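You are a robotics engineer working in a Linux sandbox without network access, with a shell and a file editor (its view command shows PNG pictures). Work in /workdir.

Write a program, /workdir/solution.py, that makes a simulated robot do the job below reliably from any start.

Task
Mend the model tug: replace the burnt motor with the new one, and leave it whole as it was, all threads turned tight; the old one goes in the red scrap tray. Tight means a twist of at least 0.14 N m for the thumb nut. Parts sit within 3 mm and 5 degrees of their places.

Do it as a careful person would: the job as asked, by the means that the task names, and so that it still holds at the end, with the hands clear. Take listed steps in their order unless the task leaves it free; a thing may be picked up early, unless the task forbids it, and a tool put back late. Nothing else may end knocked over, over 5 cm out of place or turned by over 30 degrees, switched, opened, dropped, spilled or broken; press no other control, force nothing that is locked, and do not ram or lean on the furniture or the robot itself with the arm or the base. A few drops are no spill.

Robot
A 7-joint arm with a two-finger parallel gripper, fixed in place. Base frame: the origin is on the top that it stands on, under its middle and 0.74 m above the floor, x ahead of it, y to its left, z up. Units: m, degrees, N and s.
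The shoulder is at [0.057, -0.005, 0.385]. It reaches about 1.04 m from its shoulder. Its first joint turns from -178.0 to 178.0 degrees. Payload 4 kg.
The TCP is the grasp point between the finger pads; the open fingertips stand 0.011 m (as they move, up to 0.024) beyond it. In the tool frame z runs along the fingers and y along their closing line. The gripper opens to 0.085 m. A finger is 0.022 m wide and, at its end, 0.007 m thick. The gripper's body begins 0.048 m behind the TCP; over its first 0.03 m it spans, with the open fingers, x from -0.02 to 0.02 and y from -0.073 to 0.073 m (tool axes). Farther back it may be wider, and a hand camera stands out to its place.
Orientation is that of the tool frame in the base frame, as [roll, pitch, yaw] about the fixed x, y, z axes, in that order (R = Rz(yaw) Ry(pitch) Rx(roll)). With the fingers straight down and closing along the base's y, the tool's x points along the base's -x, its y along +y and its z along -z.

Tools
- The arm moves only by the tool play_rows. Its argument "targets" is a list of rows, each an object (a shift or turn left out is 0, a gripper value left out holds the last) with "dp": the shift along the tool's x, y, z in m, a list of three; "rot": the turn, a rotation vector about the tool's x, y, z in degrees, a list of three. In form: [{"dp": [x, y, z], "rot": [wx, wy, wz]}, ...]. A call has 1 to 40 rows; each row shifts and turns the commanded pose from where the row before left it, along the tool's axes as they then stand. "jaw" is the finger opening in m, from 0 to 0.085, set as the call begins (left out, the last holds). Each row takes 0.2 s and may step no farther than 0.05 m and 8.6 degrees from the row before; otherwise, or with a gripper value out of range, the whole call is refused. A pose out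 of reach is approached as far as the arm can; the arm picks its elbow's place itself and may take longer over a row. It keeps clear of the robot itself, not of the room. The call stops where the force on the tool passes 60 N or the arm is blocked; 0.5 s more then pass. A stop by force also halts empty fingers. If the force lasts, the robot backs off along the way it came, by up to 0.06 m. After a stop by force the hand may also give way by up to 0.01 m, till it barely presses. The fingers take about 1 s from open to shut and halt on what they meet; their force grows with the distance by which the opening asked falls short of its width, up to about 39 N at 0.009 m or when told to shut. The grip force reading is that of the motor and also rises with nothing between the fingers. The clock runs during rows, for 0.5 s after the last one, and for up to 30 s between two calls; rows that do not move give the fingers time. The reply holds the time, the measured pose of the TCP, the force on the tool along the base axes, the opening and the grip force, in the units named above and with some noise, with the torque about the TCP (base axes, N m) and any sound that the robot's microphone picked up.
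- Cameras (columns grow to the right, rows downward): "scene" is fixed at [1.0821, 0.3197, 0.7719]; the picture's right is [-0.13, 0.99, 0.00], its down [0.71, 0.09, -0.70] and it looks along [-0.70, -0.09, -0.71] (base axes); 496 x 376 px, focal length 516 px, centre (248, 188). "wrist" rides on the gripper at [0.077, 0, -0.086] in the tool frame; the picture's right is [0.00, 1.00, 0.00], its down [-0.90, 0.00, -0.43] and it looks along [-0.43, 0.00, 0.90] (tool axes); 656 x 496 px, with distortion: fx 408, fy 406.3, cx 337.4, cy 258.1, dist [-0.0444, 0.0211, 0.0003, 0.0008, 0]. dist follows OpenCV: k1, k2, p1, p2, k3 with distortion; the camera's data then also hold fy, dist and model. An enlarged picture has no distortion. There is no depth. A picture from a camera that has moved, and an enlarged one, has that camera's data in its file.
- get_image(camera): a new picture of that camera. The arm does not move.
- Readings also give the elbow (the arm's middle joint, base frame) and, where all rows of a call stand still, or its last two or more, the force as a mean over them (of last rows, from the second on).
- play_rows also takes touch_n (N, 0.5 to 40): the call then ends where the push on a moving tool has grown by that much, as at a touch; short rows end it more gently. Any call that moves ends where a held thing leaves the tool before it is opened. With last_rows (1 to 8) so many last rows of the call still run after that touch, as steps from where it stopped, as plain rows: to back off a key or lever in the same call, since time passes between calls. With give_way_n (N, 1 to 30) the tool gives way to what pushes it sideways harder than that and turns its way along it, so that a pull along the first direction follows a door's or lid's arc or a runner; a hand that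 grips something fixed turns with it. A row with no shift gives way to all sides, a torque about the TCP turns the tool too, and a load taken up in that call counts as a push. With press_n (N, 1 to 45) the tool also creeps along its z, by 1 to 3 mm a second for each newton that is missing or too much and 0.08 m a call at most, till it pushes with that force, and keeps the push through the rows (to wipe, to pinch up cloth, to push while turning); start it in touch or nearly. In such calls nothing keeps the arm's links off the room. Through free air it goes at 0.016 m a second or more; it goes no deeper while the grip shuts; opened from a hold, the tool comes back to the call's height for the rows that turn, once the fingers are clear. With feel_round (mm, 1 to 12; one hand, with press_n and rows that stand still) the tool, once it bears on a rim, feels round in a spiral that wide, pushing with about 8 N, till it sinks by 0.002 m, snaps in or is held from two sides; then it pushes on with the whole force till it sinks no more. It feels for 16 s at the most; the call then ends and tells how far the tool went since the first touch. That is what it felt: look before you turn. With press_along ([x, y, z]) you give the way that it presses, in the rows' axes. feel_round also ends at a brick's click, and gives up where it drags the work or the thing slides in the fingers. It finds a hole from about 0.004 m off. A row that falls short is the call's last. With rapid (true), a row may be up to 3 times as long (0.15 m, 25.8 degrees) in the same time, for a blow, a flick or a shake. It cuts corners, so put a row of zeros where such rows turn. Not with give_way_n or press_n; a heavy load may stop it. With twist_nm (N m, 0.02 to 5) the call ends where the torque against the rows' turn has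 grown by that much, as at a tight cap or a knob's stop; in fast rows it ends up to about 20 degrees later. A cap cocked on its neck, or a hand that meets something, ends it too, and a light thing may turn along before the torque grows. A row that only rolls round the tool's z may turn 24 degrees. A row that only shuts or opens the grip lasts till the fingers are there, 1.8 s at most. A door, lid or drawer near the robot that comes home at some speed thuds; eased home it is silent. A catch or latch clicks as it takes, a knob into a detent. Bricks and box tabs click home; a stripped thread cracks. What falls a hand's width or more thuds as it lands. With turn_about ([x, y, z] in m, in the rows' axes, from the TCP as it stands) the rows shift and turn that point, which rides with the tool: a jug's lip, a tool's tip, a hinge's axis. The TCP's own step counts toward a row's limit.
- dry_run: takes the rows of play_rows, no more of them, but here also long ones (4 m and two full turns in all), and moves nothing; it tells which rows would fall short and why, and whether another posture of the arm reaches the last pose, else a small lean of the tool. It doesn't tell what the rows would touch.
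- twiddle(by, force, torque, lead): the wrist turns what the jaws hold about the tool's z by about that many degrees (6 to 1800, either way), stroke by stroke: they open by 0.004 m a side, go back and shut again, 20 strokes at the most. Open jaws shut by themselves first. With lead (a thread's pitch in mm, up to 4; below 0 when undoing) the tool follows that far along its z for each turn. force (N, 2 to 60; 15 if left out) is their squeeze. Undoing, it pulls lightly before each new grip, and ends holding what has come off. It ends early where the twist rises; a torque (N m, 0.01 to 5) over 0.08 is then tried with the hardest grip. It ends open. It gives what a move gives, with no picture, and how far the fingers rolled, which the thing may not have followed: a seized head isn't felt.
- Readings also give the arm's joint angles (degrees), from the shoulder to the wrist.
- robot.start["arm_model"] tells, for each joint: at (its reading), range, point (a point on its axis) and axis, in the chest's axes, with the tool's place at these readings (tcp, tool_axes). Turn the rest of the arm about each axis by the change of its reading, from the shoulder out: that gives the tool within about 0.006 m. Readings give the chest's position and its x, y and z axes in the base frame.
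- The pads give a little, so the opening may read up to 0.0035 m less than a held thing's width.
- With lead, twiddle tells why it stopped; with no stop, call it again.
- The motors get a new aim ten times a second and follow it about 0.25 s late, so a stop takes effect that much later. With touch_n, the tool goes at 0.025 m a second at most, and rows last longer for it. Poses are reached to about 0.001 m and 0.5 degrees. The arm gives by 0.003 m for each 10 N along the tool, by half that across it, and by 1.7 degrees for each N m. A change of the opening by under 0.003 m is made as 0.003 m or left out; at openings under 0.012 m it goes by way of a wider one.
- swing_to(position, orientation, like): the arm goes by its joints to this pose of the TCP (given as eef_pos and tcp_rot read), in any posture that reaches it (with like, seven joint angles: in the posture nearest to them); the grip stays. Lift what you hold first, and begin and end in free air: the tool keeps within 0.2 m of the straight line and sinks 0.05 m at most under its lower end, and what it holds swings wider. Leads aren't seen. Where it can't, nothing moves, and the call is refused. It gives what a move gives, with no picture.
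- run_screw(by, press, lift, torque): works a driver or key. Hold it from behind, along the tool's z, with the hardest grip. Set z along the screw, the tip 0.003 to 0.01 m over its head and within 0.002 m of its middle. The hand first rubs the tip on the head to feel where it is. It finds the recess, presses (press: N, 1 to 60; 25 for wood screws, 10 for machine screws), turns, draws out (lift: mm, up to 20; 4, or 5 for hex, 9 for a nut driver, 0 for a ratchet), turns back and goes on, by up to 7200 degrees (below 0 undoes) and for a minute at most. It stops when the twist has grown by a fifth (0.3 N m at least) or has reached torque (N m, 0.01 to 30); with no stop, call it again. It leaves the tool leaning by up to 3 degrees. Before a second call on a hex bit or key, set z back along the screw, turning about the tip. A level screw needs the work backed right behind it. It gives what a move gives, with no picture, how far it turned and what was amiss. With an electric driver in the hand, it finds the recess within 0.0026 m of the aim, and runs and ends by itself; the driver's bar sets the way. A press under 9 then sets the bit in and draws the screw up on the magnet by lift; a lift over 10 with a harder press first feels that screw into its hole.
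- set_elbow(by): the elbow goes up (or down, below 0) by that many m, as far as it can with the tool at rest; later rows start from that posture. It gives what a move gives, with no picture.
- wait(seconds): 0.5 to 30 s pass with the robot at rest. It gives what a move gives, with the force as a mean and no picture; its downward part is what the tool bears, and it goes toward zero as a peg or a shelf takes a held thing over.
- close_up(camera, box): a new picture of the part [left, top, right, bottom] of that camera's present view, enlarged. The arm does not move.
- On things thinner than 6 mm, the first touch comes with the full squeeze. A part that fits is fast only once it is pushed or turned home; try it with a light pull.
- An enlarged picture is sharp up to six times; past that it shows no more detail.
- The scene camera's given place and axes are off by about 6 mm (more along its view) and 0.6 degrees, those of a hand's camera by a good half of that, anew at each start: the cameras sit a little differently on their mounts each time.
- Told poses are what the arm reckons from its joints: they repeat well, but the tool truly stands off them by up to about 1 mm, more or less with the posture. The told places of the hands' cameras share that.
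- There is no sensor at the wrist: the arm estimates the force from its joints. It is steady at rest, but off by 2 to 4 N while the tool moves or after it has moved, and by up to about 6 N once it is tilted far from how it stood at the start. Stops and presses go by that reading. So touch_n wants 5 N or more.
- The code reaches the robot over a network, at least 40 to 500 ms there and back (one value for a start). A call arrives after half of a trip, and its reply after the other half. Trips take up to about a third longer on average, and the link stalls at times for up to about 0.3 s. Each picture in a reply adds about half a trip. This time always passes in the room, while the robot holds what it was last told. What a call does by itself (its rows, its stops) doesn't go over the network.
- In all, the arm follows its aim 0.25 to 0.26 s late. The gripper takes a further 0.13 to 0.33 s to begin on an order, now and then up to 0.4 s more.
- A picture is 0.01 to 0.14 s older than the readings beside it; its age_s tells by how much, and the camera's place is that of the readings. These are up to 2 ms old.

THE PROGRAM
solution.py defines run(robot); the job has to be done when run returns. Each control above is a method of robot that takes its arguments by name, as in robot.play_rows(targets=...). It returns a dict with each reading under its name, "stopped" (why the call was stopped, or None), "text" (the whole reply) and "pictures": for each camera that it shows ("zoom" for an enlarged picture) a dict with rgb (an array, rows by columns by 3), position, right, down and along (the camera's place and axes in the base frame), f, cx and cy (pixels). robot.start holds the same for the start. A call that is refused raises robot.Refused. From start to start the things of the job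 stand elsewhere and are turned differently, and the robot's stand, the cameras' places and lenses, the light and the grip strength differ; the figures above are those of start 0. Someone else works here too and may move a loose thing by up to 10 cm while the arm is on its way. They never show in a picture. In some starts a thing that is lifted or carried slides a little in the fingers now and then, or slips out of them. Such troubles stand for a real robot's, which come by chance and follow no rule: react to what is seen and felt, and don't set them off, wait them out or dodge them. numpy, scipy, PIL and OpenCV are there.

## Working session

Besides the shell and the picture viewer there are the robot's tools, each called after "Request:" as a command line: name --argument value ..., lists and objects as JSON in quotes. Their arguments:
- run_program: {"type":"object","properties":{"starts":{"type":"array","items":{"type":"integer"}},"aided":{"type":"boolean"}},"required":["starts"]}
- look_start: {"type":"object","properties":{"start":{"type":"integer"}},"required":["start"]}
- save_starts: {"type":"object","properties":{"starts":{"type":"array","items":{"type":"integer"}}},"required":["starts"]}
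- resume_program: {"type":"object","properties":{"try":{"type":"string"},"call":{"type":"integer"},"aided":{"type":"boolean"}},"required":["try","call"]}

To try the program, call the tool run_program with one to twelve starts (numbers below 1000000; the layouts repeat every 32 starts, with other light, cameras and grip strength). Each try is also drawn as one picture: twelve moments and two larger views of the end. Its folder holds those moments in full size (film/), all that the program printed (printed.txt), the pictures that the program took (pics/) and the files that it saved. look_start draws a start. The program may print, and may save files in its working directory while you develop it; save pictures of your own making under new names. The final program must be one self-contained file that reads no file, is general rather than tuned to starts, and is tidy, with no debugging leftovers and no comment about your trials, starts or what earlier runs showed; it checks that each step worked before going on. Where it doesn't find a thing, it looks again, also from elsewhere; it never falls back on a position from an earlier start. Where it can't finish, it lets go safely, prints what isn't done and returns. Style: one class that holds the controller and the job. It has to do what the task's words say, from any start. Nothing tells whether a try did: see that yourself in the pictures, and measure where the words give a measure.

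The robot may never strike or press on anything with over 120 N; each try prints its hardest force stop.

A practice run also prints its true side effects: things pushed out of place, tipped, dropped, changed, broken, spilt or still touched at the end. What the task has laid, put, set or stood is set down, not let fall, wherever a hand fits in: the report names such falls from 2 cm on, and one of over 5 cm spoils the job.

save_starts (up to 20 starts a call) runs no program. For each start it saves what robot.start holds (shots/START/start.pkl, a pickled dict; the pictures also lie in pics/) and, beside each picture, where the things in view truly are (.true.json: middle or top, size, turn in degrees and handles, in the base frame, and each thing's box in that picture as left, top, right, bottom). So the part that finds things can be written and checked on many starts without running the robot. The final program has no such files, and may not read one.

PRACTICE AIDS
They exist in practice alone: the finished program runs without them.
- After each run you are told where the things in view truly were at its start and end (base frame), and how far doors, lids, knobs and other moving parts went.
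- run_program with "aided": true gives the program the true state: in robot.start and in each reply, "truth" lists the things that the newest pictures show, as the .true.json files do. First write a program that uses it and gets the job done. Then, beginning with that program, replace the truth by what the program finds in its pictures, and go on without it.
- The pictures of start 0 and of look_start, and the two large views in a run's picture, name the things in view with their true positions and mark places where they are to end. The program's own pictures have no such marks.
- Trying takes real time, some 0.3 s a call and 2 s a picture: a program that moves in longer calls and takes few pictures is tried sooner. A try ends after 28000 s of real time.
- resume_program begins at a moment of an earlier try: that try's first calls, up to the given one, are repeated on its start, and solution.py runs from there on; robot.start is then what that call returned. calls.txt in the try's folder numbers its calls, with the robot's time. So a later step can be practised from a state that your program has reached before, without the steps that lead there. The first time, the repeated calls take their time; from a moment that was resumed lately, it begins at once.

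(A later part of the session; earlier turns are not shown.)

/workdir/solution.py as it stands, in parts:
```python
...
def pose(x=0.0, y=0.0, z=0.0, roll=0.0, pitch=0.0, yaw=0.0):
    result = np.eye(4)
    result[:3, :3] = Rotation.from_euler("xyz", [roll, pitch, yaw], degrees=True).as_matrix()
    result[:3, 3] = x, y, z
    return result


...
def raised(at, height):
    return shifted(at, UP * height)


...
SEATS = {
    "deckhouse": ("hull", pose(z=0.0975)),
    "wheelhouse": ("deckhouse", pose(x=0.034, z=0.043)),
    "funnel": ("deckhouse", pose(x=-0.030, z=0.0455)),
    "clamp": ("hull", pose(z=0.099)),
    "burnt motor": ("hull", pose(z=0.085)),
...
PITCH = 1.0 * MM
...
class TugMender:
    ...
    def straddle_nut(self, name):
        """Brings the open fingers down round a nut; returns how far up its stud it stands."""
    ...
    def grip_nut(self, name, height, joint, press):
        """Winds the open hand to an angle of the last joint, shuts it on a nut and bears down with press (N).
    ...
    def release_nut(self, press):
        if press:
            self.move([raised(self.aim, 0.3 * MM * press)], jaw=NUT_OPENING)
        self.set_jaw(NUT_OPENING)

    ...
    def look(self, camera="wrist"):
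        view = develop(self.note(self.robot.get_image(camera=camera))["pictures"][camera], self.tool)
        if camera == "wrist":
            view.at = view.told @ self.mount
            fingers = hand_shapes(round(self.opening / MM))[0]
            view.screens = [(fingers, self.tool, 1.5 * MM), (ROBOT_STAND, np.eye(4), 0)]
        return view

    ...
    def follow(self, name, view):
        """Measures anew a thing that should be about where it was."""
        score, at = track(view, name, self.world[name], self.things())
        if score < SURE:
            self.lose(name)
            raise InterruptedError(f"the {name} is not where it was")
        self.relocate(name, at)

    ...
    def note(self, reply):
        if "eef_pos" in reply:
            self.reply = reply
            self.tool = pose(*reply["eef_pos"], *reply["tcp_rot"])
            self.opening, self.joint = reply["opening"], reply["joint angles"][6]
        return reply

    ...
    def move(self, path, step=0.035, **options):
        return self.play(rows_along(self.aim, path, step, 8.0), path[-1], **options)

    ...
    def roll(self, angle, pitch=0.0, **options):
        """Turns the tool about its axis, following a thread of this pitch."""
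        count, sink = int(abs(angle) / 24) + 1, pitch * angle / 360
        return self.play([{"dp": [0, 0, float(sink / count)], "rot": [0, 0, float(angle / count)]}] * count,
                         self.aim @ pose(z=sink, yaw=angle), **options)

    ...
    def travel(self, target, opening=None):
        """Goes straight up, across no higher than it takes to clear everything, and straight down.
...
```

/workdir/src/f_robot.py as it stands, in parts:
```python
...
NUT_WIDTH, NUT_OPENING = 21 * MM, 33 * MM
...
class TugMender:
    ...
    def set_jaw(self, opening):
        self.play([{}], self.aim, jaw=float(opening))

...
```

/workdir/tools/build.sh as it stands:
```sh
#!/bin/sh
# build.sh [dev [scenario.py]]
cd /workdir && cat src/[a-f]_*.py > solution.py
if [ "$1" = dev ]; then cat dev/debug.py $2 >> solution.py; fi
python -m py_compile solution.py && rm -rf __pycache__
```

```bash
cd /workdir && grep -n "^STUDS" solution.py; cat > dev/sc_tight.py <<'EOF'
def scenario(m):
    m.board = hull = pose(0.462, 0.260, 0, yaw=45)
    m.world = {'hull': hull}
    for name in ('clamp', 'new motor', 'fore nut', 'aft nut'):
        m.world[name] = hull @ SEATS[name][1]
    m.move([raised(m.aim, 0.05)])
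    views = []
    for z, yaw in ((0.32, 0), (0.215, -80), (0.215, 80), (0.215, 0)):
        m.travel(hull @ pose(z=z, roll=180, yaw=yaw), 0.085)
        views.append(m.look())
    for t in m.reply.get('truth', {}).get('things', []) if isinstance(m.reply.get('truth'), dict) else m.reply.get('truth', []):
        print(t)
    m.follow('hull', views[-1])
    m.board = m.world['hull']
    for name in ('fore nut', 'aft nut'):
        height = m.straddle_nut(name)
        m.grip_nut(name, height, 0, 10)
        print(name, 'height', round(height * 1000, 2))
        for k in range(12):
            r = m.note(m.robot.wait(seconds=0.6))
            print('  step', k, 'joint %.1f' % m.joint, 'opening %.1f' % (m.opening * 1000), 'Mz %.3f' % r['moment'][2])
            m.roll(5, PITCH)
        m.release_nut(10)
    m.move([raised(m.aim, 0.08)])
EOF
tools/build.sh dev dev/sc_tight.py
```

```text
259:STUDS = {"fore nut": (40, 13), "aft nut": (-40, -13)}
```

Request:
resume_program --try "runs/052_start1017" --call 681 --aided true

```text
start 1017: the program ran to its end; ended at 1273 s after 14 calls; force stops 0; side effects: none; picture: runs/053_start1017/film.png
truly, at the start (base frame, m): new motor middle [0.323, 0.263, 0.02], turned 148.0 degrees; tug deckhouse middle [0.462, 0.26, 0.102], turned 45.0 degrees; tug wheelhouse middle [0.486, 0.284, 0.143], turned 45.0 degrees; yellow funnel middle [0.44, 0.238, 0.143], turned 45.0 degrees; tug tray top [0.592, 0.461, 0.014], turned 45.0 degrees; tug hull middle [0.462, 0.26, 0.062], turned 45.0 degrees
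truly, at the end (base frame, m): blue motor clamp middle [0.463, 0.259, 0.099], turned 45.0 degrees; tug deckhouse middle [0.561, 0.162, 0.04], turned 30.0 degrees; tug wheelhouse middle [0.591, 0.178, 0.081], turned 30.0 degrees; yellow funnel middle [0.535, 0.146, 0.081], turned 30.0 degrees; thumb nut middle [0.443, 0.223, 0.11], turned -126.0 degrees; thumb nut middle [0.481, 0.298, 0.11], turned -118.0 degrees; burnt motor middle [0.59, 0.458, 0.024], turned 45.0 degrees; tug tray top [0.593, 0.462, 0.014], turned 45.0 degrees; tug hull middle [0.462, 0.26, 0.062], turned 45.0 degrees; tug repair board middle [0.483, 0.239, 0.005], turned 45.0 degrees; red scrap tray middle [0.593, 0.462, 0.021], turned 45.0 degrees; leaflet middle [0.233, 0.425, 0.133], turned 51.0 degrees
{'name': 'new motor', 'centre': [0.458, 0.256, 0.085], 'size': [0.051, 0.024, 0.02], 'yaw': 45.0, 'tilt': 0, 'foot_top_z': [0.075, 0.095]}
{'name': 'blue motor clamp', 'centre': [0.463, 0.259, 0.099], 'size': [0.1, 0.044, 0.008], 'yaw': 45.0, 'tilt': 0, 'foot_top_z': [0.095, 0.103]}
{'name': 'tug deckhouse', 'centre': [0.561, 0.162, 0.04], 'size': [0.127, 0.058, 0.06], 'yaw': 30.0, 'tilt': 0, 'foot_top_z': [0.01, 0.07]}
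{'name': 'tug wheelhouse', 'centre': [0.591, 0.178, 0.081], 'size': [0.046, 0.044, 0.04], 'yaw': 30.0, 'tilt': 0, 'foot_top_z': [0.061, 0.101]}
{'name': 'yellow funnel', 'centre': [0.535, 0.146, 0.081], 'size': [0.028, 0.027, 0.04], 'yaw': 30.0, 'tilt': 0, 'foot_top_z': [0.061, 0.101]}
{'name': 'thumb nut', 'centre': [0.443, 0.223, 0.11], 'size': [0.022, 0.022, 0.014], 'yaw': -126.0, 'tilt': 0, 'foot_top_z': [0.103, 0.117]}
{'name': 'thumb nut', 'centre': [0.481, 0.298, 0.11], 'size': [0.022, 0.022, 0.014], 'yaw': -118.0, 'tilt': 0, 'foot_top_z': [0.103, 0.117]}
{'name': 'burnt motor', 'centre': [0.59, 0.458, 0.024], 'size': [0.051, 0.024, 0.02], 'yaw': 45.0, 'tilt': 0, 'foot_top_z': [0.014, 0.034]}
{'name': 'tug tray', 'top': [0.593, 0.462, 0.014], 'size': [0.114, 0.084], 'yaw': 45.0}
{'name': 'tug hull', 'centre': [0.462, 0.26, 0.062], 'size': [0.29, 0.116, 0.104], 'yaw': 45.0, 'tilt': 0, 'foot_top_z': [0.01, 0.114]}
{'name': 'tug repair board', 'centre': [0.483, 0.239, 0.005], 'size': [0.76, 0.36, 0.01], 'yaw': 45.0, 'tilt': 0, 'foot_top_z': [0.0, 0.01]}
{'name': 'leaflet', 'centre': [0.233, 0.425, 0.133], 'size': [0.42, 0.193, 0.265], 'yaw': 51.0, 'tilt': 0, 'foot_top_z': [0.0, 0.265]}
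{'name': 'red scrap tray', 'centre': [0.593, 0.462, 0.021], 'size': [0.12, 0.09, 0.022], 'yaw': 45.0, 'tilt': 0, 'foot_top_z': [0.01, 0.032]}
Traceback (most recent call last):
  File "solution.py", line 1975, in scenario
    height = m.straddle_nut(name)
  File "solution.py", line 1523, in straddle_nut
    height = self.see_nut(name)
  File "solution.py", line 1905, in g
    try: r = f(*a, **k); _S['in'] = False
             ~^^^^^^^^^
  File "solution.py", line 1514, in see_nut
    raise InterruptedError(f"the {name} is not on its stud")
InterruptedError: the fore nut is not on its stud
t 1272.2 pics 5
```

```bash
cd /workdir && cat > dev/sc_tight.py <<'EOF'
def scenario(m):
    m.board = hull = pose(0.4622, 0.2602, 0, yaw=45)
    m.world = {'hull': hull}
    for name in ('clamp', 'new motor', 'fore nut', 'aft nut'):
        m.world[name] = hull @ SEATS[name][1]
    m.see_nut = lambda name: 0.0
    m.move([raised(m.aim, 0.05)])
    for name in ('fore nut', 'aft nut'):
        height = m.straddle_nut(name)
        m.grip_nut(name, height, 0, 10)
        print(name)
        for k in range(10):
            r = m.note(m.robot.wait(seconds=0.6))
            nuts = [t['yaw'] for t in m.robot.get_image(camera='wrist').get('truth', []) if t['name'] == 'thumb nut']
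            print('  step', k, 'joint %.1f' % m.joint, 'opening %.1f' % (m.opening * 1000), 'Mz %.3f' % r['moment'][2], 'true nut yaw', nuts)
            m.roll(5, PITCH)
        m.release_nut(10)
    m.move([raised(m.aim, 0.08)])
EOF
tools/build.sh dev dev/sc_tight.py
```

```text
(no output)
```

Request:
resume_program --try "runs/052_start1017" --call 681 --aided true

```text
start 1017: the program ran to its end; ended at 1333 s after 84 calls; force stops 0; side effects: none; picture: runs/054_start1017/film.png
truly, at the start (base frame, m): new motor middle [0.323, 0.263, 0.02], turned 148.0 degrees; tug deckhouse middle [0.462, 0.26, 0.102], turned 45.0 degrees; tug wheelhouse middle [0.486, 0.284, 0.143], turned 45.0 degrees; yellow funnel middle [0.44, 0.238, 0.143], turned 45.0 degrees; tug tray top [0.592, 0.461, 0.014], turned 45.0 degrees; tug hull middle [0.462, 0.26, 0.062], turned 45.0 degrees
truly, at the end (base frame, m): blue motor clamp middle [0.463, 0.259, 0.099], turned 45.0 degrees; tug deckhouse middle [0.561, 0.162, 0.04], turned 30.0 degrees; tug wheelhouse middle [0.591, 0.178, 0.081], turned 30.0 degrees; yellow funnel middle [0.535, 0.146, 0.081], turned 30.0 degrees; thumb nut middle [0.443, 0.223, 0.11], turned -127.0 degrees; thumb nut middle [0.481, 0.298, 0.11], turned -120.0 degrees; burnt motor middle [0.59, 0.458, 0.024], turned 45.0 degrees; tug tray top [0.593, 0.462, 0.014], turned 45.0 degrees; tug hull middle [0.462, 0.26, 0.062], turned 45.0 degrees; tug repair board middle [0.483, 0.239, 0.005], turned 45.0 degrees; leaflet middle [0.233, 0.425, 0.133], turned 51.0 degrees; red scrap tray middle [0.593, 0.462, 0.021], turned 45.0 degrees
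fore nut
  step 0 joint 31.9 opening 21.8 Mz 0.100 true nut yaw [-126.0, -118.0]
  step 1 joint 28.0 opening 22.1 Mz 0.390 true nut yaw [-126.0, -118.0]
  step 2 joint 24.2 opening 22.1 Mz 0.150 true nut yaw [-126.0, -119.0]
  step 3 joint 19.9 opening 22.1 Mz 0.180 true nut yaw [-126.0, -119.0]
  step 4 joint 16.2 opening 21.8 Mz -0.040 true nut yaw [-126.0, -119.0]
  step 5 joint 11.9 opening 21.1 Mz 0.010 true nut yaw [-126.0, -118.0]
  step 6 joint 8.3 opening 20.4 Mz -0.010 true nut yaw [-126.0, -118.0]
  step 7 joint 5.1 opening 20.4 Mz 0.500 true nut yaw [-126.0, -119.0]
  step 8 joint 1.2 opening 21.1 Mz 0.270 true nut yaw [-126.0, -120.0]
  step 9 joint -3.0 opening 21.8 Mz 0.130 true nut yaw [-126.0, -120.0]
aft nut
  step 0 joint -1.2 opening 21.1 Mz 0.190 true nut yaw [-126.0, -120.0]
  step 1 joint -4.6 opening 21.8 Mz 0.040 true nut yaw [-126.0, -120.0]
  step 2 joint -8.4 opening 22.1 Mz 0.160 true nut yaw [-126.0, -120.0]
  step 3 joint -12.2 opening 22.1 Mz -0.090 true nut yaw [-126.0, -120.0]
  step 4 joint -16.0 opening 21.8 Mz -0.120 true nut yaw [-126.0, -120.0]
  step 5 joint -18.4 opening 21.1 Mz -0.100 true nut yaw [-126.0, -120.0]
  step 6 joint -22.3 opening 20.7 Mz -0.090 true nut yaw [-126.0, -120.0]
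  step 7 joint -25.3 opening 20.4 Mz -0.030 true nut yaw [-126.0, -120.0]
  step 8 joint -28.6 opening 20.7 Mz 0.180 true nut yaw [-126.0, -120.0]
  step 9 joint -32.4 opening 21.1 Mz 0.190 true nut yaw [-126.0, -120.0]
t 1333.1 pics 0
```

```bash
cd /workdir && cat > dev/sc_tight.py <<'EOF'
def scenario(m):
    m.board = hull = pose(0.4622, 0.2602, 0, yaw=45)
    m.world = {'hull': hull}
    for name in ('clamp', 'new motor', 'fore nut', 'aft nut'):
        m.world[name] = hull @ SEATS[name][1]
    m.see_nut = lambda name: 0.0
    m.move([raised(m.aim, 0.05)])
    def nuts(): return [t['yaw'] for t in m.robot.get_image(camera='wrist').get('truth', []) if t['name'] == 'thumb nut']
    for name in ('fore nut', 'aft nut'):
        height = m.straddle_nut(name)
        m.set_jaw(0.0); print(name, 'grip', m.reply['grip_force'], 'before', nuts())
        r = m.note(m.robot.twiddle(by=60, force=60, torque=0.2, lead=1)); m.aim = m.tool
        print({k: v for k, v in r.items() if k not in ('text', 'pictures', 'truth', 'joint angles', 'elbow', 'chest position', 'chest axes')})
        print('after', nuts())
        m.set_jaw(NUT_OPENING)
    m.move([raised(m.aim, 0.08)])
EOF
tools/build.sh dev dev/sc_tight.py
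```

```text
(no output)
```

Request:
resume_program --try "runs/052_start1017" --call 681 --aided true

```text
start 1017: the program ran to its end; ended at 1294 s after 20 calls; force stops 0; side effects: none; picture: runs/055_start1017/film.png
truly, at the start (base frame, m): new motor middle [0.323, 0.263, 0.02], turned 148.0 degrees; tug deckhouse middle [0.462, 0.26, 0.102], turned 45.0 degrees; tug wheelhouse middle [0.486, 0.284, 0.143], turned 45.0 degrees; yellow funnel middle [0.44, 0.238, 0.143], turned 45.0 degrees; tug tray top [0.592, 0.461, 0.014], turned 45.0 degrees; tug hull middle [0.462, 0.26, 0.062], turned 45.0 degrees
truly, at the end (base frame, m): blue motor clamp middle [0.463, 0.259, 0.099], turned 45.0 degrees; tug deckhouse middle [0.561, 0.162, 0.04], turned 30.0 degrees; tug wheelhouse middle [0.591, 0.178, 0.081], turned 30.0 degrees; yellow funnel middle [0.535, 0.146, 0.081], turned 30.0 degrees; thumb nut middle [0.443, 0.223, 0.11], turned -126.0 degrees; thumb nut middle [0.481, 0.298, 0.11], turned -118.0 degrees; burnt motor middle [0.59, 0.458, 0.024], turned 45.0 degrees; tug tray top [0.593, 0.462, 0.014], turned 45.0 degrees; tug hull middle [0.462, 0.26, 0.062], turned 45.0 degrees; tug repair board middle [0.483, 0.239, 0.005], turned 45.0 degrees; leaflet middle [0.233, 0.425, 0.133], turned 51.0 degrees; red scrap tray middle [0.593, 0.462, 0.021], turned 45.0 degrees
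fore nut grip 39.1 before [-126.0, -118.0]
{'stopped': 'the twist at the wrist rose to the torque asked for', 't': 1267.9, 'eef_pos': [0.4813, 0.2974, 0.1316], 'tcp_rot': [179.9, 0.4, 154.4], 'wrist_force': [0.7, -0.9, 0.4], 'mean force': [0.66, -0.87, 0.44], 'moment': [-0.08, 0.1, -0.04], 'opening': 0.0326, 'grip_force': 0.1, 'fingers rolled': 2.0, 'strokes': 2}
after [-126.0, -118.0]
aft nut grip 39.1 before [-126.0, -118.0]
{'stopped': 'the twist at the wrist rose to the torque asked for', 't': 1291.5, 'eef_pos': [0.4434, 0.2226, 0.1317], 'tcp_rot': [-179.8, -0.2, 120.4], 'wrist_force': [-0.7, 1.0, 1.2], 'mean force': [-0.69, 0.86, 1.19], 'moment': [-0.35, 0.02, 0.02], 'opening': 0.0337, 'grip_force': 0.0, 'fingers rolled': 22.0, 'strokes': 2}
after [-126.0, -118.0]
t 1294.2 pics 0
```

```bash
cd /workdir && tools/build.sh && cmp solution.py final_051.py && echo restored && grep -c "DEV ONLY" solution.py; cat tools/inside.py
```

```text
restored
0
import sys; RUN=sys.argv[1]; sys.argv=sys.argv[:1]
exec(open('/workdir/dev/mock.py').read())
# inside.py run : per start, the bed just before the clamp goes back and the last clear look at clamp and nuts
tiles=[]
for d in sorted(glob.glob(f'/workdir/runs/{RUN}_*')):
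    s=int(d.split('start')[1]); H=at_height(layout(s%32)['deckhouse'],0); seq=[]
    for f in sorted(glob.glob(d+'/pics/*wrist.json'),key=lambda f:int(f.split('/')[-1].split('_')[0])):
        c=json.load(open(f)); M=np.array([c['right'],c['down'],c['along']])
        def pr(p):
            q=(carry(H,np.array(p,float))-c['position'])@M.T; return q[...,:2]/q[...,2:]*c['f']+(c['cx'],c['cy']),q[...,2]
        u,z=pr([0,0,.1]); ends=pr([[.055,.015,.11],[-.055,-.015,.11]])[0]
        if not(0.08<z<0.25 and (ends>0).all() and (ends<(656,496)).all()): continue
        im=cv2.imread(f[:-4]+'png'); px=pr([[x,y,.103] for x in (-.02,0,.02) for y in(-.01,0,.01)])[0].astype(int)
        b,g,r=im[px[:,1],px[:,0]].T.astype(float); blue=(b>1.5*r+8).mean()
        side=pr([[x,y,.075] for x in(-.045,.045) for y in(-.015,0,.015)])[0].astype(int).clip(0,(655,495))
        seq.append(SimpleNamespace(f=f,im=im,u=u,z=z,blue=blue,off=np.linalg.norm((carry(inverse(H),np.array(c['position']))[:2]-(0.077,0)))))
    k=max(i for i,q in enumerate(seq) if q.blue>0.75); last=seq[k]
    while k and not(seq[k].blue==0 and seq[k].off<0.03): k-=1
    for q in (seq[k],last):
        h=int(0.062*408/q.z); c=cv2.resize(cv2.getRectSubPix(q.im,(2*h,2*h),tuple(map(float,q.u))),(320,320),interpolation=cv2.INTER_CUBIC)
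        cv2.putText(c,'%d #%s'%(s,q.f.split('/')[-1].split('_')[0]),(3,16),0,0.55,(255,0,255),2); tiles.append(c)
while len(tiles)%6: tiles.append(np.zeros_like(tiles[0]))
cv2.imwrite('/workdir/view/a.png',np.vstack([np.hstack(tiles[i:i+6]) for i in range(0,len(tiles),6)]))
```

Request:
run_program --starts '[1024,1025,1026,1027,1028,1029,1030,1031,1032,1033,1034,1035]'

```text
start 1024: the program ran to its end; ended at 889 s after 592 calls; force stops 0; side effects: none; picture: runs/056_start1024/film.png
truly, at the start (base frame, m): new motor middle [0.313, 0.251, 0.02], turned -167.0 degrees; tug deckhouse middle [0.462, 0.26, 0.102], turned 45.0 degrees; tug wheelhouse middle [0.486, 0.284, 0.143], turned 45.0 degrees; yellow funnel middle [0.44, 0.238, 0.143], turned 45.0 degrees; tug tray top [0.592, 0.461, 0.014], turned 45.0 degrees; tug hull middle [0.462, 0.26, 0.062], turned 45.0 degrees; leaflet middle [0.271, 0.49, 0.133], turned 39.0 degrees; tug repair board middle [0.483, 0.238, 0.005], turned 45.0 degrees; red scrap tray middle [0.592, 0.461, 0.021], turned 45.0 degrees
truly, at the end (base frame, m): tug deckhouse middle [0.462, 0.26, 0.102], turned 46.0 degrees; tug wheelhouse middle [0.486, 0.284, 0.143], turned 46.0 degrees; yellow funnel middle [0.441, 0.238, 0.143], turned 46.0 degrees; burnt motor middle [0.589, 0.458, 0.024], turned 45.0 degrees; tug tray top [0.593, 0.461, 0.014], turned 45.0 degrees; tug hull middle [0.462, 0.26, 0.062], turned 45.0 degrees; tug repair board middle [0.483, 0.239, 0.005], turned 45.0 degrees; leaflet middle [0.271, 0.49, 0.133], turned 39.0 degrees; red scrap tray middle [0.593, 0.461, 0.021], turned 45.0 degrees
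The tug is mended.

start 1025: the program ran to its end; ended at 1314 s after 758 calls; force stops 0; side effects: none; picture: runs/056_start1025/film.png
truly, at the start (base frame, m): new motor middle [0.319, -0.109, 0.02], turned -37.0 degrees; tug deckhouse middle [0.51, -0.143, 0.102], turned 0.0 degrees; tug wheelhouse middle [0.544, -0.143, 0.143], turned 0.0 degrees; yellow funnel middle [0.48, -0.143, 0.143], turned 0.0 degrees; tug tray top [0.745, -0.093, 0.014], turned 0.0 degrees; leaflet middle [0.545, 0.121, 0.133], turned 0.0 degrees; tug hull middle [0.51, -0.143, 0.062], turned 0.0 degrees; tug repair board middle [0.51, -0.173, 0.005], turned 0.0 degrees; red scrap tray middle [0.745, -0.093, 0.021], turned 0.0 degrees
truly, at the end (base frame, m): blue motor clamp middle [0.509, -0.145, 0.103], turned 0.0 degrees; tug deckhouse middle [0.513, -0.285, 0.04], turned -16.0 degrees; tug wheelhouse middle [0.545, -0.294, 0.081], turned -16.0 degrees; yellow funnel middle [0.483, -0.277, 0.081], turned -16.0 degrees; thumb nut middle [0.469, -0.157, 0.107], turned 59.0 degrees; thumb nut middle [0.547, -0.133, 0.122], turned 45.0 degrees; burnt motor middle [0.742, -0.093, 0.024], turned 0.0 degrees; tug tray top [0.745, -0.093, 0.014], turned 0.0 degrees; tug hull middle [0.509, -0.144, 0.062], turned 0.0 degrees; tug repair board middle [0.51, -0.173, 0.005], turned 0.0 degrees; leaflet middle [0.545, 0.121, 0.133], turned 0.0 degrees; red scrap tray middle [0.745, -0.093, 0.021], turned 0.0 degrees
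Trying again: the arm did not get there.
Trying again: the fore nut slipped out of the fingers.
Trying again: the fore nut has moved.
Trying again: the burnt motor slipped out of the fingers.
Trying again: the fore nut is not on its stud.
Trying again: the fore nut is not on its stud.
Trying again: the fore nut is not on its stud.
Trying again: the fore nut is not on its stud.
Stopped: the same step failed too often. Not done: tighten the nuts; put the deckhouse back

start 1026: the program ran to its end; ended at 932 s after 595 calls; force stops 0; side effects: none; picture: runs/056_start1026/film.png
truly, at the start (base frame, m): new motor middle [0.155, -0.288, 0.02], turned 82.0 degrees; tug deckhouse middle [0.057, -0.51, 0.102], turned -90.0 degrees; tug wheelhouse middle [0.057, -0.544, 0.143], turned -90.0 degrees; yellow funnel middle [0.057, -0.48, 0.143], turned -90.0 degrees; tug tray top [0.107, -0.745, 0.014], turned -90.0 degrees; leaflet middle [0.329, -0.553, 0.133], turned -92.0 degrees; tug hull middle [0.057, -0.51, 0.062], turned -90.0 degrees; tug repair board middle [0.027, -0.51, 0.005], turned -90.0 degrees; red scrap tray middle [0.107, -0.745, 0.021], turned -90.0 degrees
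truly, at the end (base frame, m): tug deckhouse middle [0.057, -0.509, 0.102], turned -90.0 degrees; tug wheelhouse middle [0.057, -0.543, 0.143], turned -90.0 degrees; yellow funnel middle [0.057, -0.479, 0.143], turned -90.0 degrees; burnt motor middle [0.108, -0.739, 0.024], turned -89.0 degrees; tug tray top [0.108, -0.745, 0.014], turned -90.0 degrees; tug hull middle [0.057, -0.51, 0.062], turned -90.0 degrees; tug repair board middle [0.027, -0.51, 0.005], turned -90.0 degrees; leaflet middle [0.329, -0.553, 0.133], turned -92.0 degrees; red scrap tray middle [0.108, -0.745, 0.021], turned -90.0 degrees
Trying again: the clamp slipped out of the fingers.
The tug is mended.

start 1027: the program ran to its end; ended at 927 s after 575 calls; force stops 0; side effects: none; picture: runs/056_start1027/film.png
truly, at the start (base frame, m): new motor middle [0.164, 0.242, 0.02], turned -78.0 degrees; tug deckhouse middle [0.093, 0.51, 0.102], turned 90.0 degrees; tug wheelhouse middle [0.093, 0.544, 0.143], turned 90.0 degrees; yellow funnel middle [0.093, 0.48, 0.143], turned 90.0 degrees; tug tray top [0.043, 0.745, 0.014], turned 90.0 degrees; leaflet middle [-0.211, 0.519, 0.133], turned 87.0 degrees; tug hull middle [0.093, 0.51, 0.062], turned 90.0 degrees; tug repair board middle [0.123, 0.51, 0.005], turned 90.0 degrees; red scrap tray middle [0.043, 0.745, 0.021], turned 90.0 degrees
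truly, at the end (base frame, m): tug deckhouse middle [0.093, 0.511, 0.102], turned 90.0 degrees; tug wheelhouse middle [0.093, 0.545, 0.143], turned 90.0 degrees; yellow funnel middle [0.093, 0.481, 0.143], turned 90.0 degrees; burnt motor middle [0.043, 0.741, 0.024], turned 90.0 degrees; tug tray top [0.043, 0.745, 0.014], turned 90.0 degrees; tug hull middle [0.093, 0.51, 0.062], turned 90.0 degrees; tug repair board middle [0.123, 0.51, 0.005], turned 90.0 degrees; red scrap tray middle [0.043, 0.745, 0.021], turned 90.0 degrees; leaflet middle [-0.211, 0.519, 0.133], turned 87.0 degrees
The tug is mended.

start 1028: the program ran to its end; ended at 913 s after 563 calls; force stops 0; side effects: none; picture: runs/056_start1028/film.png
truly, at the start (base frame, m): new motor middle [0.281, -0.174, 0.02], turned 24.0 degrees; tug deckhouse middle [0.51, -0.143, 0.102], turned 0.0 degrees; tug wheelhouse middle [0.544, -0.143, 0.143], turned 0.0 degrees; yellow funnel middle [0.48, -0.143, 0.143], turned 0.0 degrees; tug tray top [0.745, -0.093, 0.014], turned 0.0 degrees; tug hull middle [0.51, -0.143, 0.062], turned 0.0 degrees; tug repair board middle [0.51, -0.173, 0.005], turned 0.0 degrees
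truly, at the end (base frame, m): tug deckhouse middle [0.51, -0.144, 0.102], turned 0.0 degrees; tug wheelhouse middle [0.544, -0.144, 0.143], turned 0.0 degrees; yellow funnel middle [0.48, -0.144, 0.143], turned 0.0 degrees; burnt motor middle [0.743, -0.094, 0.024], turned 0.0 degrees; tug tray top [0.745, -0.093, 0.014], turned 0.0 degrees; tug hull middle [0.51, -0.144, 0.062], turned 0.0 degrees; tug repair board middle [0.51, -0.173, 0.005], turned 0.0 degrees; red scrap tray middle [0.745, -0.093, 0.021], turned 0.0 degrees; leaflet middle [0.559, 0.166, 0.133], turned -9.0 degrees
The tug is mended.

start 1029: the program ran to its end; ended at 1009 s after 587 calls; force stops 0; side effects: none; picture: runs/056_start1029/film.png
truly, at the start (base frame, m): new motor middle [0.278, -0.115, 0.02], turned 117.0 degrees; tug deckhouse middle [0.51, -0.043, 0.102], turned 0.0 degrees; tug wheelhouse middle [0.544, -0.043, 0.143], turned 0.0 degrees; yellow funnel middle [0.48, -0.043, 0.143], turned 0.0 degrees; tug tray top [0.745, 0.007, 0.014], turned 0.0 degrees; leaflet middle [0.508, 0.251, 0.133], turned 1.0 degrees; tug hull middle [0.51, -0.043, 0.062], turned 0.0 degrees
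truly, at the end (base frame, m): tug deckhouse middle [0.51, -0.043, 0.102], turned 0.0 degrees; tug wheelhouse middle [0.544, -0.043, 0.143], turned 0.0 degrees; yellow funnel middle [0.48, -0.043, 0.143], turned 0.0 degrees; burnt motor middle [0.74, 0.007, 0.024], turned 0.0 degrees; tug hull middle [0.51, -0.044, 0.062], turned 0.0 degrees; tug repair board middle [0.51, -0.073, 0.005], turned 0.0 degrees; leaflet middle [0.508, 0.251, 0.133], turned 1.0 degrees; red scrap tray middle [0.745, 0.007, 0.021], turned 0.0 degrees
The tug is mended.

start 1030: the program ran to its end; ended at 1003 s after 564 calls; force stops 0; side effects: none; picture: runs/056_start1030/film.png
truly, at the start (base frame, m): new motor middle [0.189, 0.21, 0.02], turned -121.0 degrees; tug deckhouse middle [0.426, 0.295, 0.102], turned 45.0 degrees; tug wheelhouse middle [0.45, 0.319, 0.143], turned 45.0 degrees; yellow funnel middle [0.405, 0.274, 0.143], turned 45.0 degrees; tug tray top [0.557, 0.496, 0.014], turned 45.0 degrees; tug hull middle [0.426, 0.295, 0.062], turned 45.0 degrees; tug repair board middle [0.448, 0.274, 0.005], turned 45.0 degrees
truly, at the end (base frame, m): tug deckhouse middle [0.427, 0.294, 0.102], turned 45.0 degrees; tug wheelhouse middle [0.451, 0.318, 0.143], turned 45.0 degrees; yellow funnel middle [0.406, 0.273, 0.143], turned 45.0 degrees; burnt motor middle [0.555, 0.493, 0.024], turned 45.0 degrees; tug tray top [0.557, 0.497, 0.014], turned 45.0 degrees; tug hull middle [0.426, 0.294, 0.062], turned 45.0 degrees; tug repair board middle [0.447, 0.274, 0.005], turned 45.0 degrees; red scrap tray middle [0.557, 0.497, 0.021], turned 45.0 degrees; leaflet middle [0.279, 0.614, 0.133], turned 62.0 degrees
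The tug is mended.

start 1031: the program ran to its end; ended at 993 s after 645 calls; force stops 0; side effects: none; picture: runs/056_start1031/film.png
truly, at the start (base frame, m): new motor middle [0.285, 0.375, 0.02], turned 41.0 degrees; tug deckhouse middle [0.391, 0.33, 0.102], turned 45.0 degrees; tug wheelhouse middle [0.415, 0.354, 0.143], turned 45.0 degrees; yellow funnel middle [0.37, 0.309, 0.143], turned 45.0 degrees; tug tray top [0.522, 0.532, 0.014], turned 45.0 degrees; leaflet middle [0.187, 0.542, 0.133], turned 41.0 degrees; tug hull middle [0.391, 0.33, 0.062], turned 45.0 degrees
truly, at the end (base frame, m): tug deckhouse middle [0.391, 0.33, 0.102], turned 45.0 degrees; tug wheelhouse middle [0.415, 0.354, 0.143], turned 45.0 degrees; yellow funnel middle [0.37, 0.309, 0.143], turned 45.0 degrees; burnt motor middle [0.52, 0.528, 0.024], turned 45.0 degrees; tug tray top [0.522, 0.532, 0.014], turned 45.0 degrees; tug hull middle [0.391, 0.33, 0.062], turned 45.0 degrees; tug repair board middle [0.412, 0.309, 0.005], turned 45.0 degrees; leaflet middle [0.187, 0.542, 0.133], turned 41.0 degrees; red scrap tray middle [0.522, 0.532, 0.021], turned 45.0 degrees
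Trying again: the fore nut slipped out of the fingers.
The tug is mended.

start 1032: the program ran to its end; ended at 905 s after 593 calls; force stops 0; side effects: none; picture: runs/056_start1032/film.png
truly, at the start (base frame, m): new motor middle [0.046, -0.235, 0.02], turned -44.0 degrees; tug deckhouse middle [0.295, -0.426, 0.102], turned -45.0 degrees; tug wheelhouse middle [0.319, -0.45, 0.143], turned -45.0 degrees; yellow funnel middle [0.274, -0.405, 0.143], turned -45.0 degrees; tug tray top [0.496, -0.557, 0.014], turned -45.0 degrees; tug hull middle [0.295, -0.426, 0.062], turned -45.0 degrees; tug repair board middle [0.274, -0.448, 0.005], turned -45.0 degrees
truly, at the end (base frame, m): tug deckhouse middle [0.295, -0.427, 0.102], turned -45.0 degrees; tug wheelhouse middle [0.318, -0.451, 0.143], turned -45.0 degrees; yellow funnel middle [0.273, -0.406, 0.143], turned -45.0 degrees; burnt motor middle [0.494, -0.556, 0.024], turned -45.0 degrees; tug tray top [0.497, -0.557, 0.014], turned -45.0 degrees; tug hull middle [0.295, -0.427, 0.062], turned -45.0 degrees; tug repair board middle [0.274, -0.448, 0.005], turned -45.0 degrees; leaflet middle [0.527, -0.277, 0.133], turned -41.0 degrees; red scrap tray middle [0.497, -0.557, 0.021], turned -45.0 degrees
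The tug is mended.

start 1033: the program ran to its end; ended at 951 s after 590 calls; force stops 0; side effects: none; picture: runs/056_start1033/film.png
truly, at the start (base frame, m): new motor middle [0.033, 0.302, 0.02], turned 70.0 degrees; tug deckhouse middle [0.143, 0.51, 0.102], turned 90.0 degrees; tug wheelhouse middle [0.143, 0.544, 0.143], turned 90.0 degrees; yellow funnel middle [0.143, 0.48, 0.143], turned 90.0 degrees; tug tray top [0.093, 0.745, 0.014], turned 90.0 degrees; tug hull middle [0.143, 0.51, 0.062], turned 90.0 degrees; tug repair board middle [0.173, 0.51, 0.005], turned 90.0 degrees; leaflet middle [-0.132, 0.507, 0.133], turned 94.0 degrees; red scrap tray middle [0.093, 0.745, 0.021], turned 90.0 degrees
truly, at the end (base frame, m): tug deckhouse middle [0.144, 0.509, 0.102], turned 90.0 degrees; tug wheelhouse middle [0.144, 0.543, 0.143], turned 90.0 degrees; yellow funnel middle [0.144, 0.479, 0.143], turned 90.0 degrees; burnt motor middle [0.092, 0.74, 0.024], turned 90.0 degrees; tug tray top [0.093, 0.745, 0.014], turned 90.0 degrees; tug hull middle [0.143, 0.51, 0.062], turned 90.0 degrees; tug repair board middle [0.173, 0.51, 0.005], turned 90.0 degrees; leaflet middle [-0.132, 0.507, 0.133], turned 94.0 degrees; red scrap tray middle [0.093, 0.745, 0.021], turned 90.0 degrees
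Trying again: the fore nut slipped out of the fingers.
Trying again: the clamp slipped out of the fingers.
The tug is mended.

start 1034: the program ran to its end; ended at 1034 s after 606 calls; force stops 0; side effects: none; picture: runs/056_start1034/film.png
truly, at the start (base frame, m): new motor middle [0.332, 0.266, 0.02], turned 28.0 degrees; tug deckhouse middle [0.462, 0.26, 0.102], turned 45.0 degrees; tug wheelhouse middle [0.486, 0.284, 0.143], turned 45.0 degrees; yellow funnel middle [0.44, 0.238, 0.143], turned 45.0 degrees; tug tray top [0.592, 0.461, 0.014], turned 45.0 degrees; tug hull middle [0.462, 0.26, 0.062], turned 45.0 degrees; tug repair board middle [0.483, 0.238, 0.005], turned 45.0 degrees; leaflet middle [0.289, 0.523, 0.133], turned 36.0 degrees; red scrap tray middle [0.592, 0.461, 0.021], turned 45.0 degrees
truly, at the end (base frame, m): tug deckhouse middle [0.462, 0.259, 0.102], turned 45.0 degrees; tug wheelhouse middle [0.485, 0.283, 0.143], turned 45.0 degrees; yellow funnel middle [0.44, 0.237, 0.143], turned 45.0 degrees; burnt motor middle [0.59, 0.458, 0.024], turned 45.0 degrees; tug tray top [0.592, 0.461, 0.014], turned 45.0 degrees; tug hull middle [0.461, 0.259, 0.062], turned 45.0 degrees; tug repair board middle [0.483, 0.238, 0.005], turned 45.0 degrees; red scrap tray middle [0.592, 0.461, 0.021], turned 45.0 degrees; leaflet middle [0.289, 0.523, 0.133], turned 36.0 degrees
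Trying again: the fore nut is not on its stud.
Trying again: the aft nut has moved.
The tug is mended.

start 1035: the program ran to its end; ended at 1134 s after 676 calls; force stops 0; side effects: none; picture: runs/056_start1035/film.png
truly, at the start (base frame, m): new motor middle [0.264, -0.115, 0.02], turned 44.0 degrees; tug deckhouse middle [0.51, -0.043, 0.102], turned 0.0 degrees; tug wheelhouse middle [0.544, -0.043, 0.143], turned 0.0 degrees; yellow funnel middle [0.48, -0.043, 0.143], turned 0.0 degrees; tug tray top [0.745, 0.007, 0.014], turned 0.0 degrees; leaflet middle [0.544, 0.268, 0.133], turned -15.0 degrees; tug hull middle [0.51, -0.043, 0.062], turned 0.0 degrees
truly, at the end (base frame, m): tug deckhouse middle [0.511, -0.043, 0.102], turned 0.0 degrees; tug wheelhouse middle [0.545, -0.044, 0.143], turned 0.0 degrees; yellow funnel middle [0.481, -0.044, 0.143], turned 0.0 degrees; burnt motor middle [0.742, 0.007, 0.024], turned 0.0 degrees; tug tray top [0.745, 0.007, 0.014], turned 0.0 degrees; tug hull middle [0.51, -0.044, 0.062], turned 0.0 degrees; tug repair board middle [0.51, -0.073, 0.005], turned 0.0 degrees; red scrap tray middle [0.745, 0.007, 0.021], turned 0.0 degrees; leaflet middle [0.544, 0.268, 0.133], turned -15.0 degrees
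Trying again: the clamp slipped out of the fingers.
Trying again: the new motor slipped out of the fingers.
Trying again: the new motor stops 2 mm short of its place.
Trying again: the deckhouse slipped out of the fingers.
The tug is mended.
```

View /workdir/runs/056_start1025/film.png

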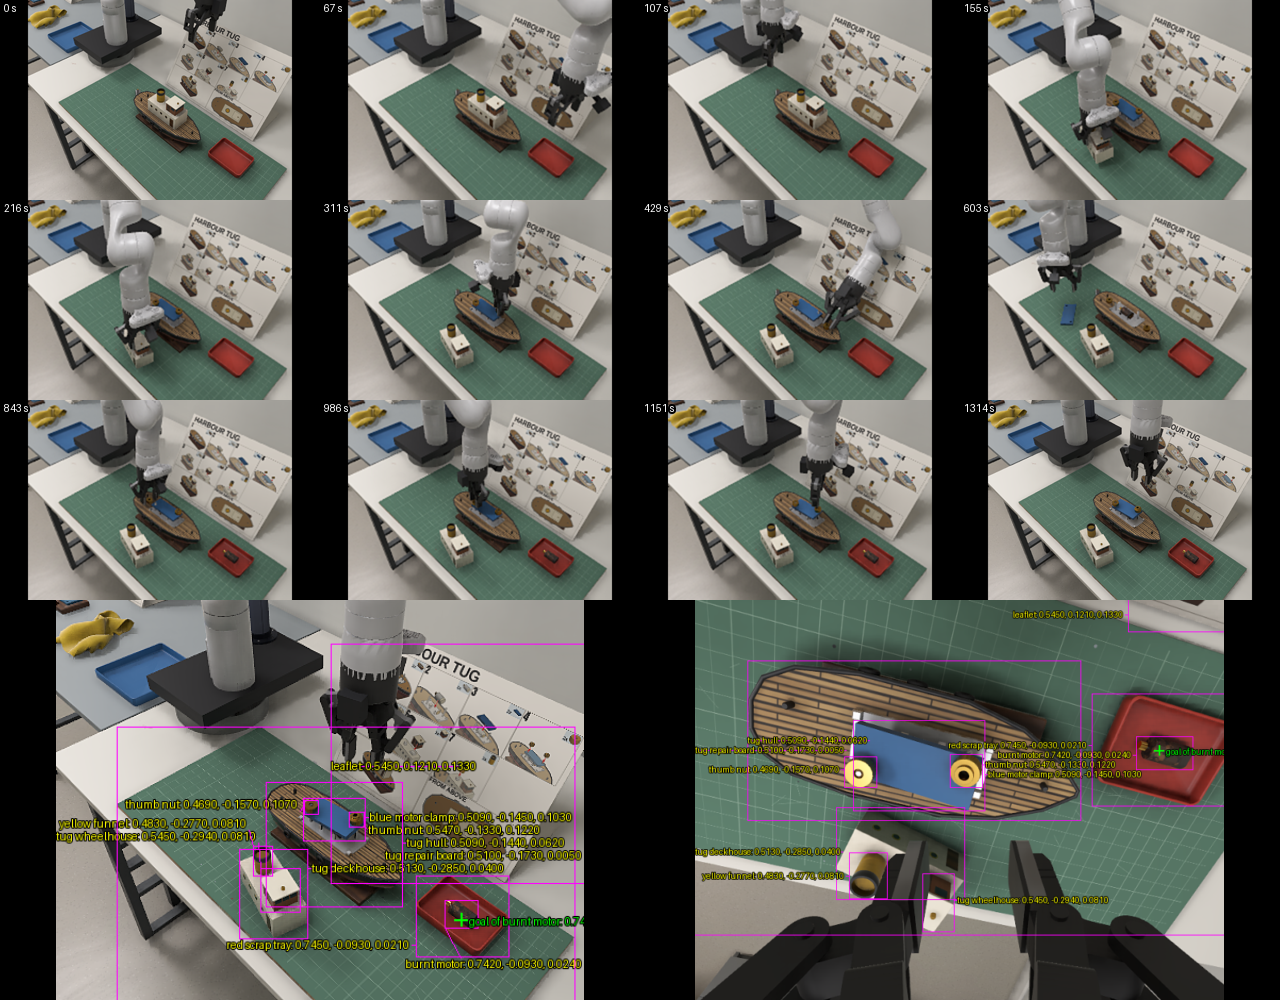

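```bash
cd /workdir && ls runs/056_start1025/pics | grep png | tr '\n' ' '; grep -v "play_rows\|dry_run" runs/056_start1025/calls.txt | tr '\n' ';' | sed 's/get_image//g'; ls tools; cat dev/mock.py
```

```text
000_scene.png 000_wrist.png 001_scene.png 005_wrist.png 009_wrist.png 012_wrist.png 014_wrist.png 019_wrist.png 024_wrist.png 031_wrist.png 037_wrist.png 042_wrist.png 048_wrist.png 053_wrist.png 061_wrist.png 066_wrist.png 072_wrist.png 077_wrist.png 087_wrist.png 091_wrist.png 097_wrist.png 111_wrist.png 116_wrist.png 124_wrist.png 127_wrist.png 132_wrist.png 140_wrist.png 148_wrist.png 156_wrist.png 164_wrist.png 172_wrist.png 179_wrist.png 195_wrist.png 199_wrist.png 205_wrist.png 212_wrist.png 218_wrist.png 228_wrist.png 239_wrist.png 245_wrist.png 249_wrist.png 253_wrist.png 263_wrist.png 270_wrist.png 278_wrist.png 286_wrist.png 293_wrist.png 301_wrist.png 311_wrist.png 316_wrist.png 321_wrist.png 327_wrist.png 332_wrist.png 337_wrist.png 343_wrist.png 352_wrist.png 360_wrist.png 365_wrist.png 370_wrist.png 375_wrist.png 381_wrist.png 386_wrist.png 391_wrist.png 397_wrist.png 405_wrist.png 410_wrist.png 415_wrist.png 422_wrist.png 428_wrist.png 435_wrist.png 439_wrist.png 444_wrist.png 451_wrist.png 455_wrist.png 465_wrist.png 469_wrist.png 474_wrist.png 481_wrist.png 484_wrist.png 491_wrist.png 501_wrist.png 505_wrist.png 510_wrist.png 517_wrist.png 520_wrist.png 524_wrist.png 534_wrist.png 543_wrist.png 552_wrist.png 562_wrist.png 571_wrist.png 580_wrist.png 591_wrist.png 595_wrist.png 628_wrist.png 659_wrist.png 690_wrist.png 710_wrist.png 714_wrist.png 719_wrist.png 724_wrist.png 727_wrist.png 731_wrist.png 744_wrist.png 748_wrist.png 752_wrist.png 758_wrist.png 761_wrist.png 765_wrist.png 777_wrist.png 781_wrist.png 785_wrist.png 790_wrist.png 794_wrist.png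 798_wrist.png 810_wrist.png 1 0.2 s ;4 11.1 s ;7 20.6 s ;9 27.5 s ;11 31.3 s ;15 64.1 s ;19 72.0 s ;24 79.4 s ;28 91.3 s ;32 104.9 s ;37 112.2 s ;41 135.6 s ;47 146.2 s ;52 153.5 s ;57 161.0 s ;61 164.8 s ;70 176.0 s ;74 180.7 s ;79 185.9 s ;85 193.9 s swing_to;87 198.8 s swing_to;91 205.3 s ;96 210.6 s ;103 219.4 s ;106 223.3 s ;110 230.7 s ;117 246.0 s ;124 262.4 s ;131 279.0 s ;138 294.8 s ;145 311.6 s ;152 327.6 s ;162 349.1 s wait;166 356.5 s ;170 364.8 s ;175 371.8 s ;179 385.0 s set_elbow;181 386.3 s ;185 397.5 s set_elbow;187 398.8 s ;196 409.4 s ;200 415.4 s set_elbow;203 420.1 s set_elbow;205 423.3 s set_elbow;207 424.9 s ;212 431.8 s ;216 437.6 s ;220 445.4 s ;229 462.8 s ;236 479.4 s ;243 495.6 s ;250 511.4 s ;257 527.2 s ;264 542.7 s ;274 562.2 s ;279 569.6 s ;283 577.0 s ;289 585.4 s ;294 593.0 s ;299 600.3 s ;304 606.4 s ;313 617.5 s ;317 624.6 s wait;321 629.3 s ;325 645.8 s ;330 653.1 s ;334 689.3 s ;340 697.2 s ;345 705.2 s ;350 713.0 s ;355 721.0 s ;363 730.9 s ;368 738.7 s ;373 744.2 s ;380 753.4 s ;385 759.5 s ;392 768.9 s ;396 775.7 s ;401 780.9 s ;408 790.4 s ;412 794.6 s ;421 805.4 s ;425 810.7 s ;430 815.9 s ;437 824.3 s ;440 828.1 s ;447 836.7 s ;456 847.6 s ;460 853.0 s ;465 858.4 s ;472 866.9 s ;475 870.2 s ;479 877.9 s ;488 894.9 s ;497 912.6 s ;506 930.4 s ;515 948.2 s ;524 966.0 s ;533 984.3 s ;543 997.8 s ;547 1005.9 s ;579 1043.2 s ;610 1080.4 s ;640 1116.2 s ;660 1138.3 s ;664 1143.2 s ;668 1151.5 s ;673 1157.9 s ;676 1171.7 s ;680 1180.3 s ;693 1195.3 s ;697 1202.3 s ;701 1210.9 s ;706 1217.4 s ;709 1230.2 s ;713 1238.5 s ;725 1252.4 s ;729 1259.6 s ;733 1268.2 s ;738 1274.7 s ;741 1289.2 s ;745 1297.7 s ;757 1311.5 s ;build.sh
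ed.py
ends.py
grid.py
inside.py
mk.sh
mont.py
show.py
tab.py
exec(open('/workdir/dev/base.py').read())
def layout(s):
    T=json.load(open(glob.glob(f'/workdir/shots/{s}/pics/*scene.true.json')[0])); T=T if isinstance(T,list) else T.get('things',T)
    return truths({t['name']:t for t in T if 'centre' in t})
def mender(s):
    st=geo.start(s); R=SimpleNamespace(start=st,Refused=KeyError); m=TugMender(R); tr=layout(s)
    H=at_height(tr['deckhouse'],0); m.board=H; m.world={'hull':H}
    for n,(p,seat) in SEATS.items():
        if n!='new motor': m.world[n]=m.world[p]@seat
    m.world['tray']=H@pose(.235,.05); m.world['new motor']=tr.get('new motor',H@pose(-.2,-.09,.02,yaw=50))
    m.fixtures+=[(BOARD,H),(TABLE,H)]; m.keep_out=[(LEAFLET,H)]
    m.bare=(abs(CELLS[...,0])<.37)&(CELLS[...,1]>-.205)&(CELLS[...,1]<.145)&~((abs(CELLS[...,0])<.13)&(abs(CELLS[...,1])<.06))
    m.reaches=lambda t:True; m.unwind=lambda:None; m.aim=m.tool=H@pose(z=.2,roll=180); m.joint=last_joint(m.tool)
    return m
def rel(m,at):
    d=inverse(m.board)@at; return '(%.0f %.0f %.0f|%.0f)'%(*d[:3,3]*1000,lean(d))
def bring(m,name,where,out):
    for k in range(6):
        if m.is_at(name,where): return True
        t=time.time(); mv=m.plan(name,where)
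        if not mv:
            tool,sh=m.plan_drag(name)
            if tool is None: out.append('STUCK %.0fs'%(time.time()-t)); return False
            m.relocate(name,shifted(m.world[name],sh)); out.append('drag>%s t%.0f %.0fs'%(rel(m,m.world[name]),180-lean(tool),time.time()-t)); continue
        g,parent,place=mv; a=m.world[name]@g.at; P=m.placed(parent,place); b=P@g.at
        out.append('%s>%s w%.0f c%.0f t%.0f/%.0f j%.0f/%.0f%s'%(name[:5],rel(m,P) if not parent else parent,g.width*1000,g.cost,180-lean(a),180-lean(b),last_joint(a),last_joint(b),' %.0fs'%(time.time()-t) if time.time()-t>1.5 else ''))
        m.relocate(name,P)
    out.append('LOOP'); return False
JOB=[('deckhouse','aside'),('fore nut','aside'),('aft nut','aside'),('clamp','aside'),('burnt motor','tray'),('new motor','seat'),('clamp','seat'),('fore nut','seat'),('aft nut','seat'),('deckhouse','seat')]
if __name__=='__main__' and len(sys.argv)>1: exec(sys.argv[1])
```

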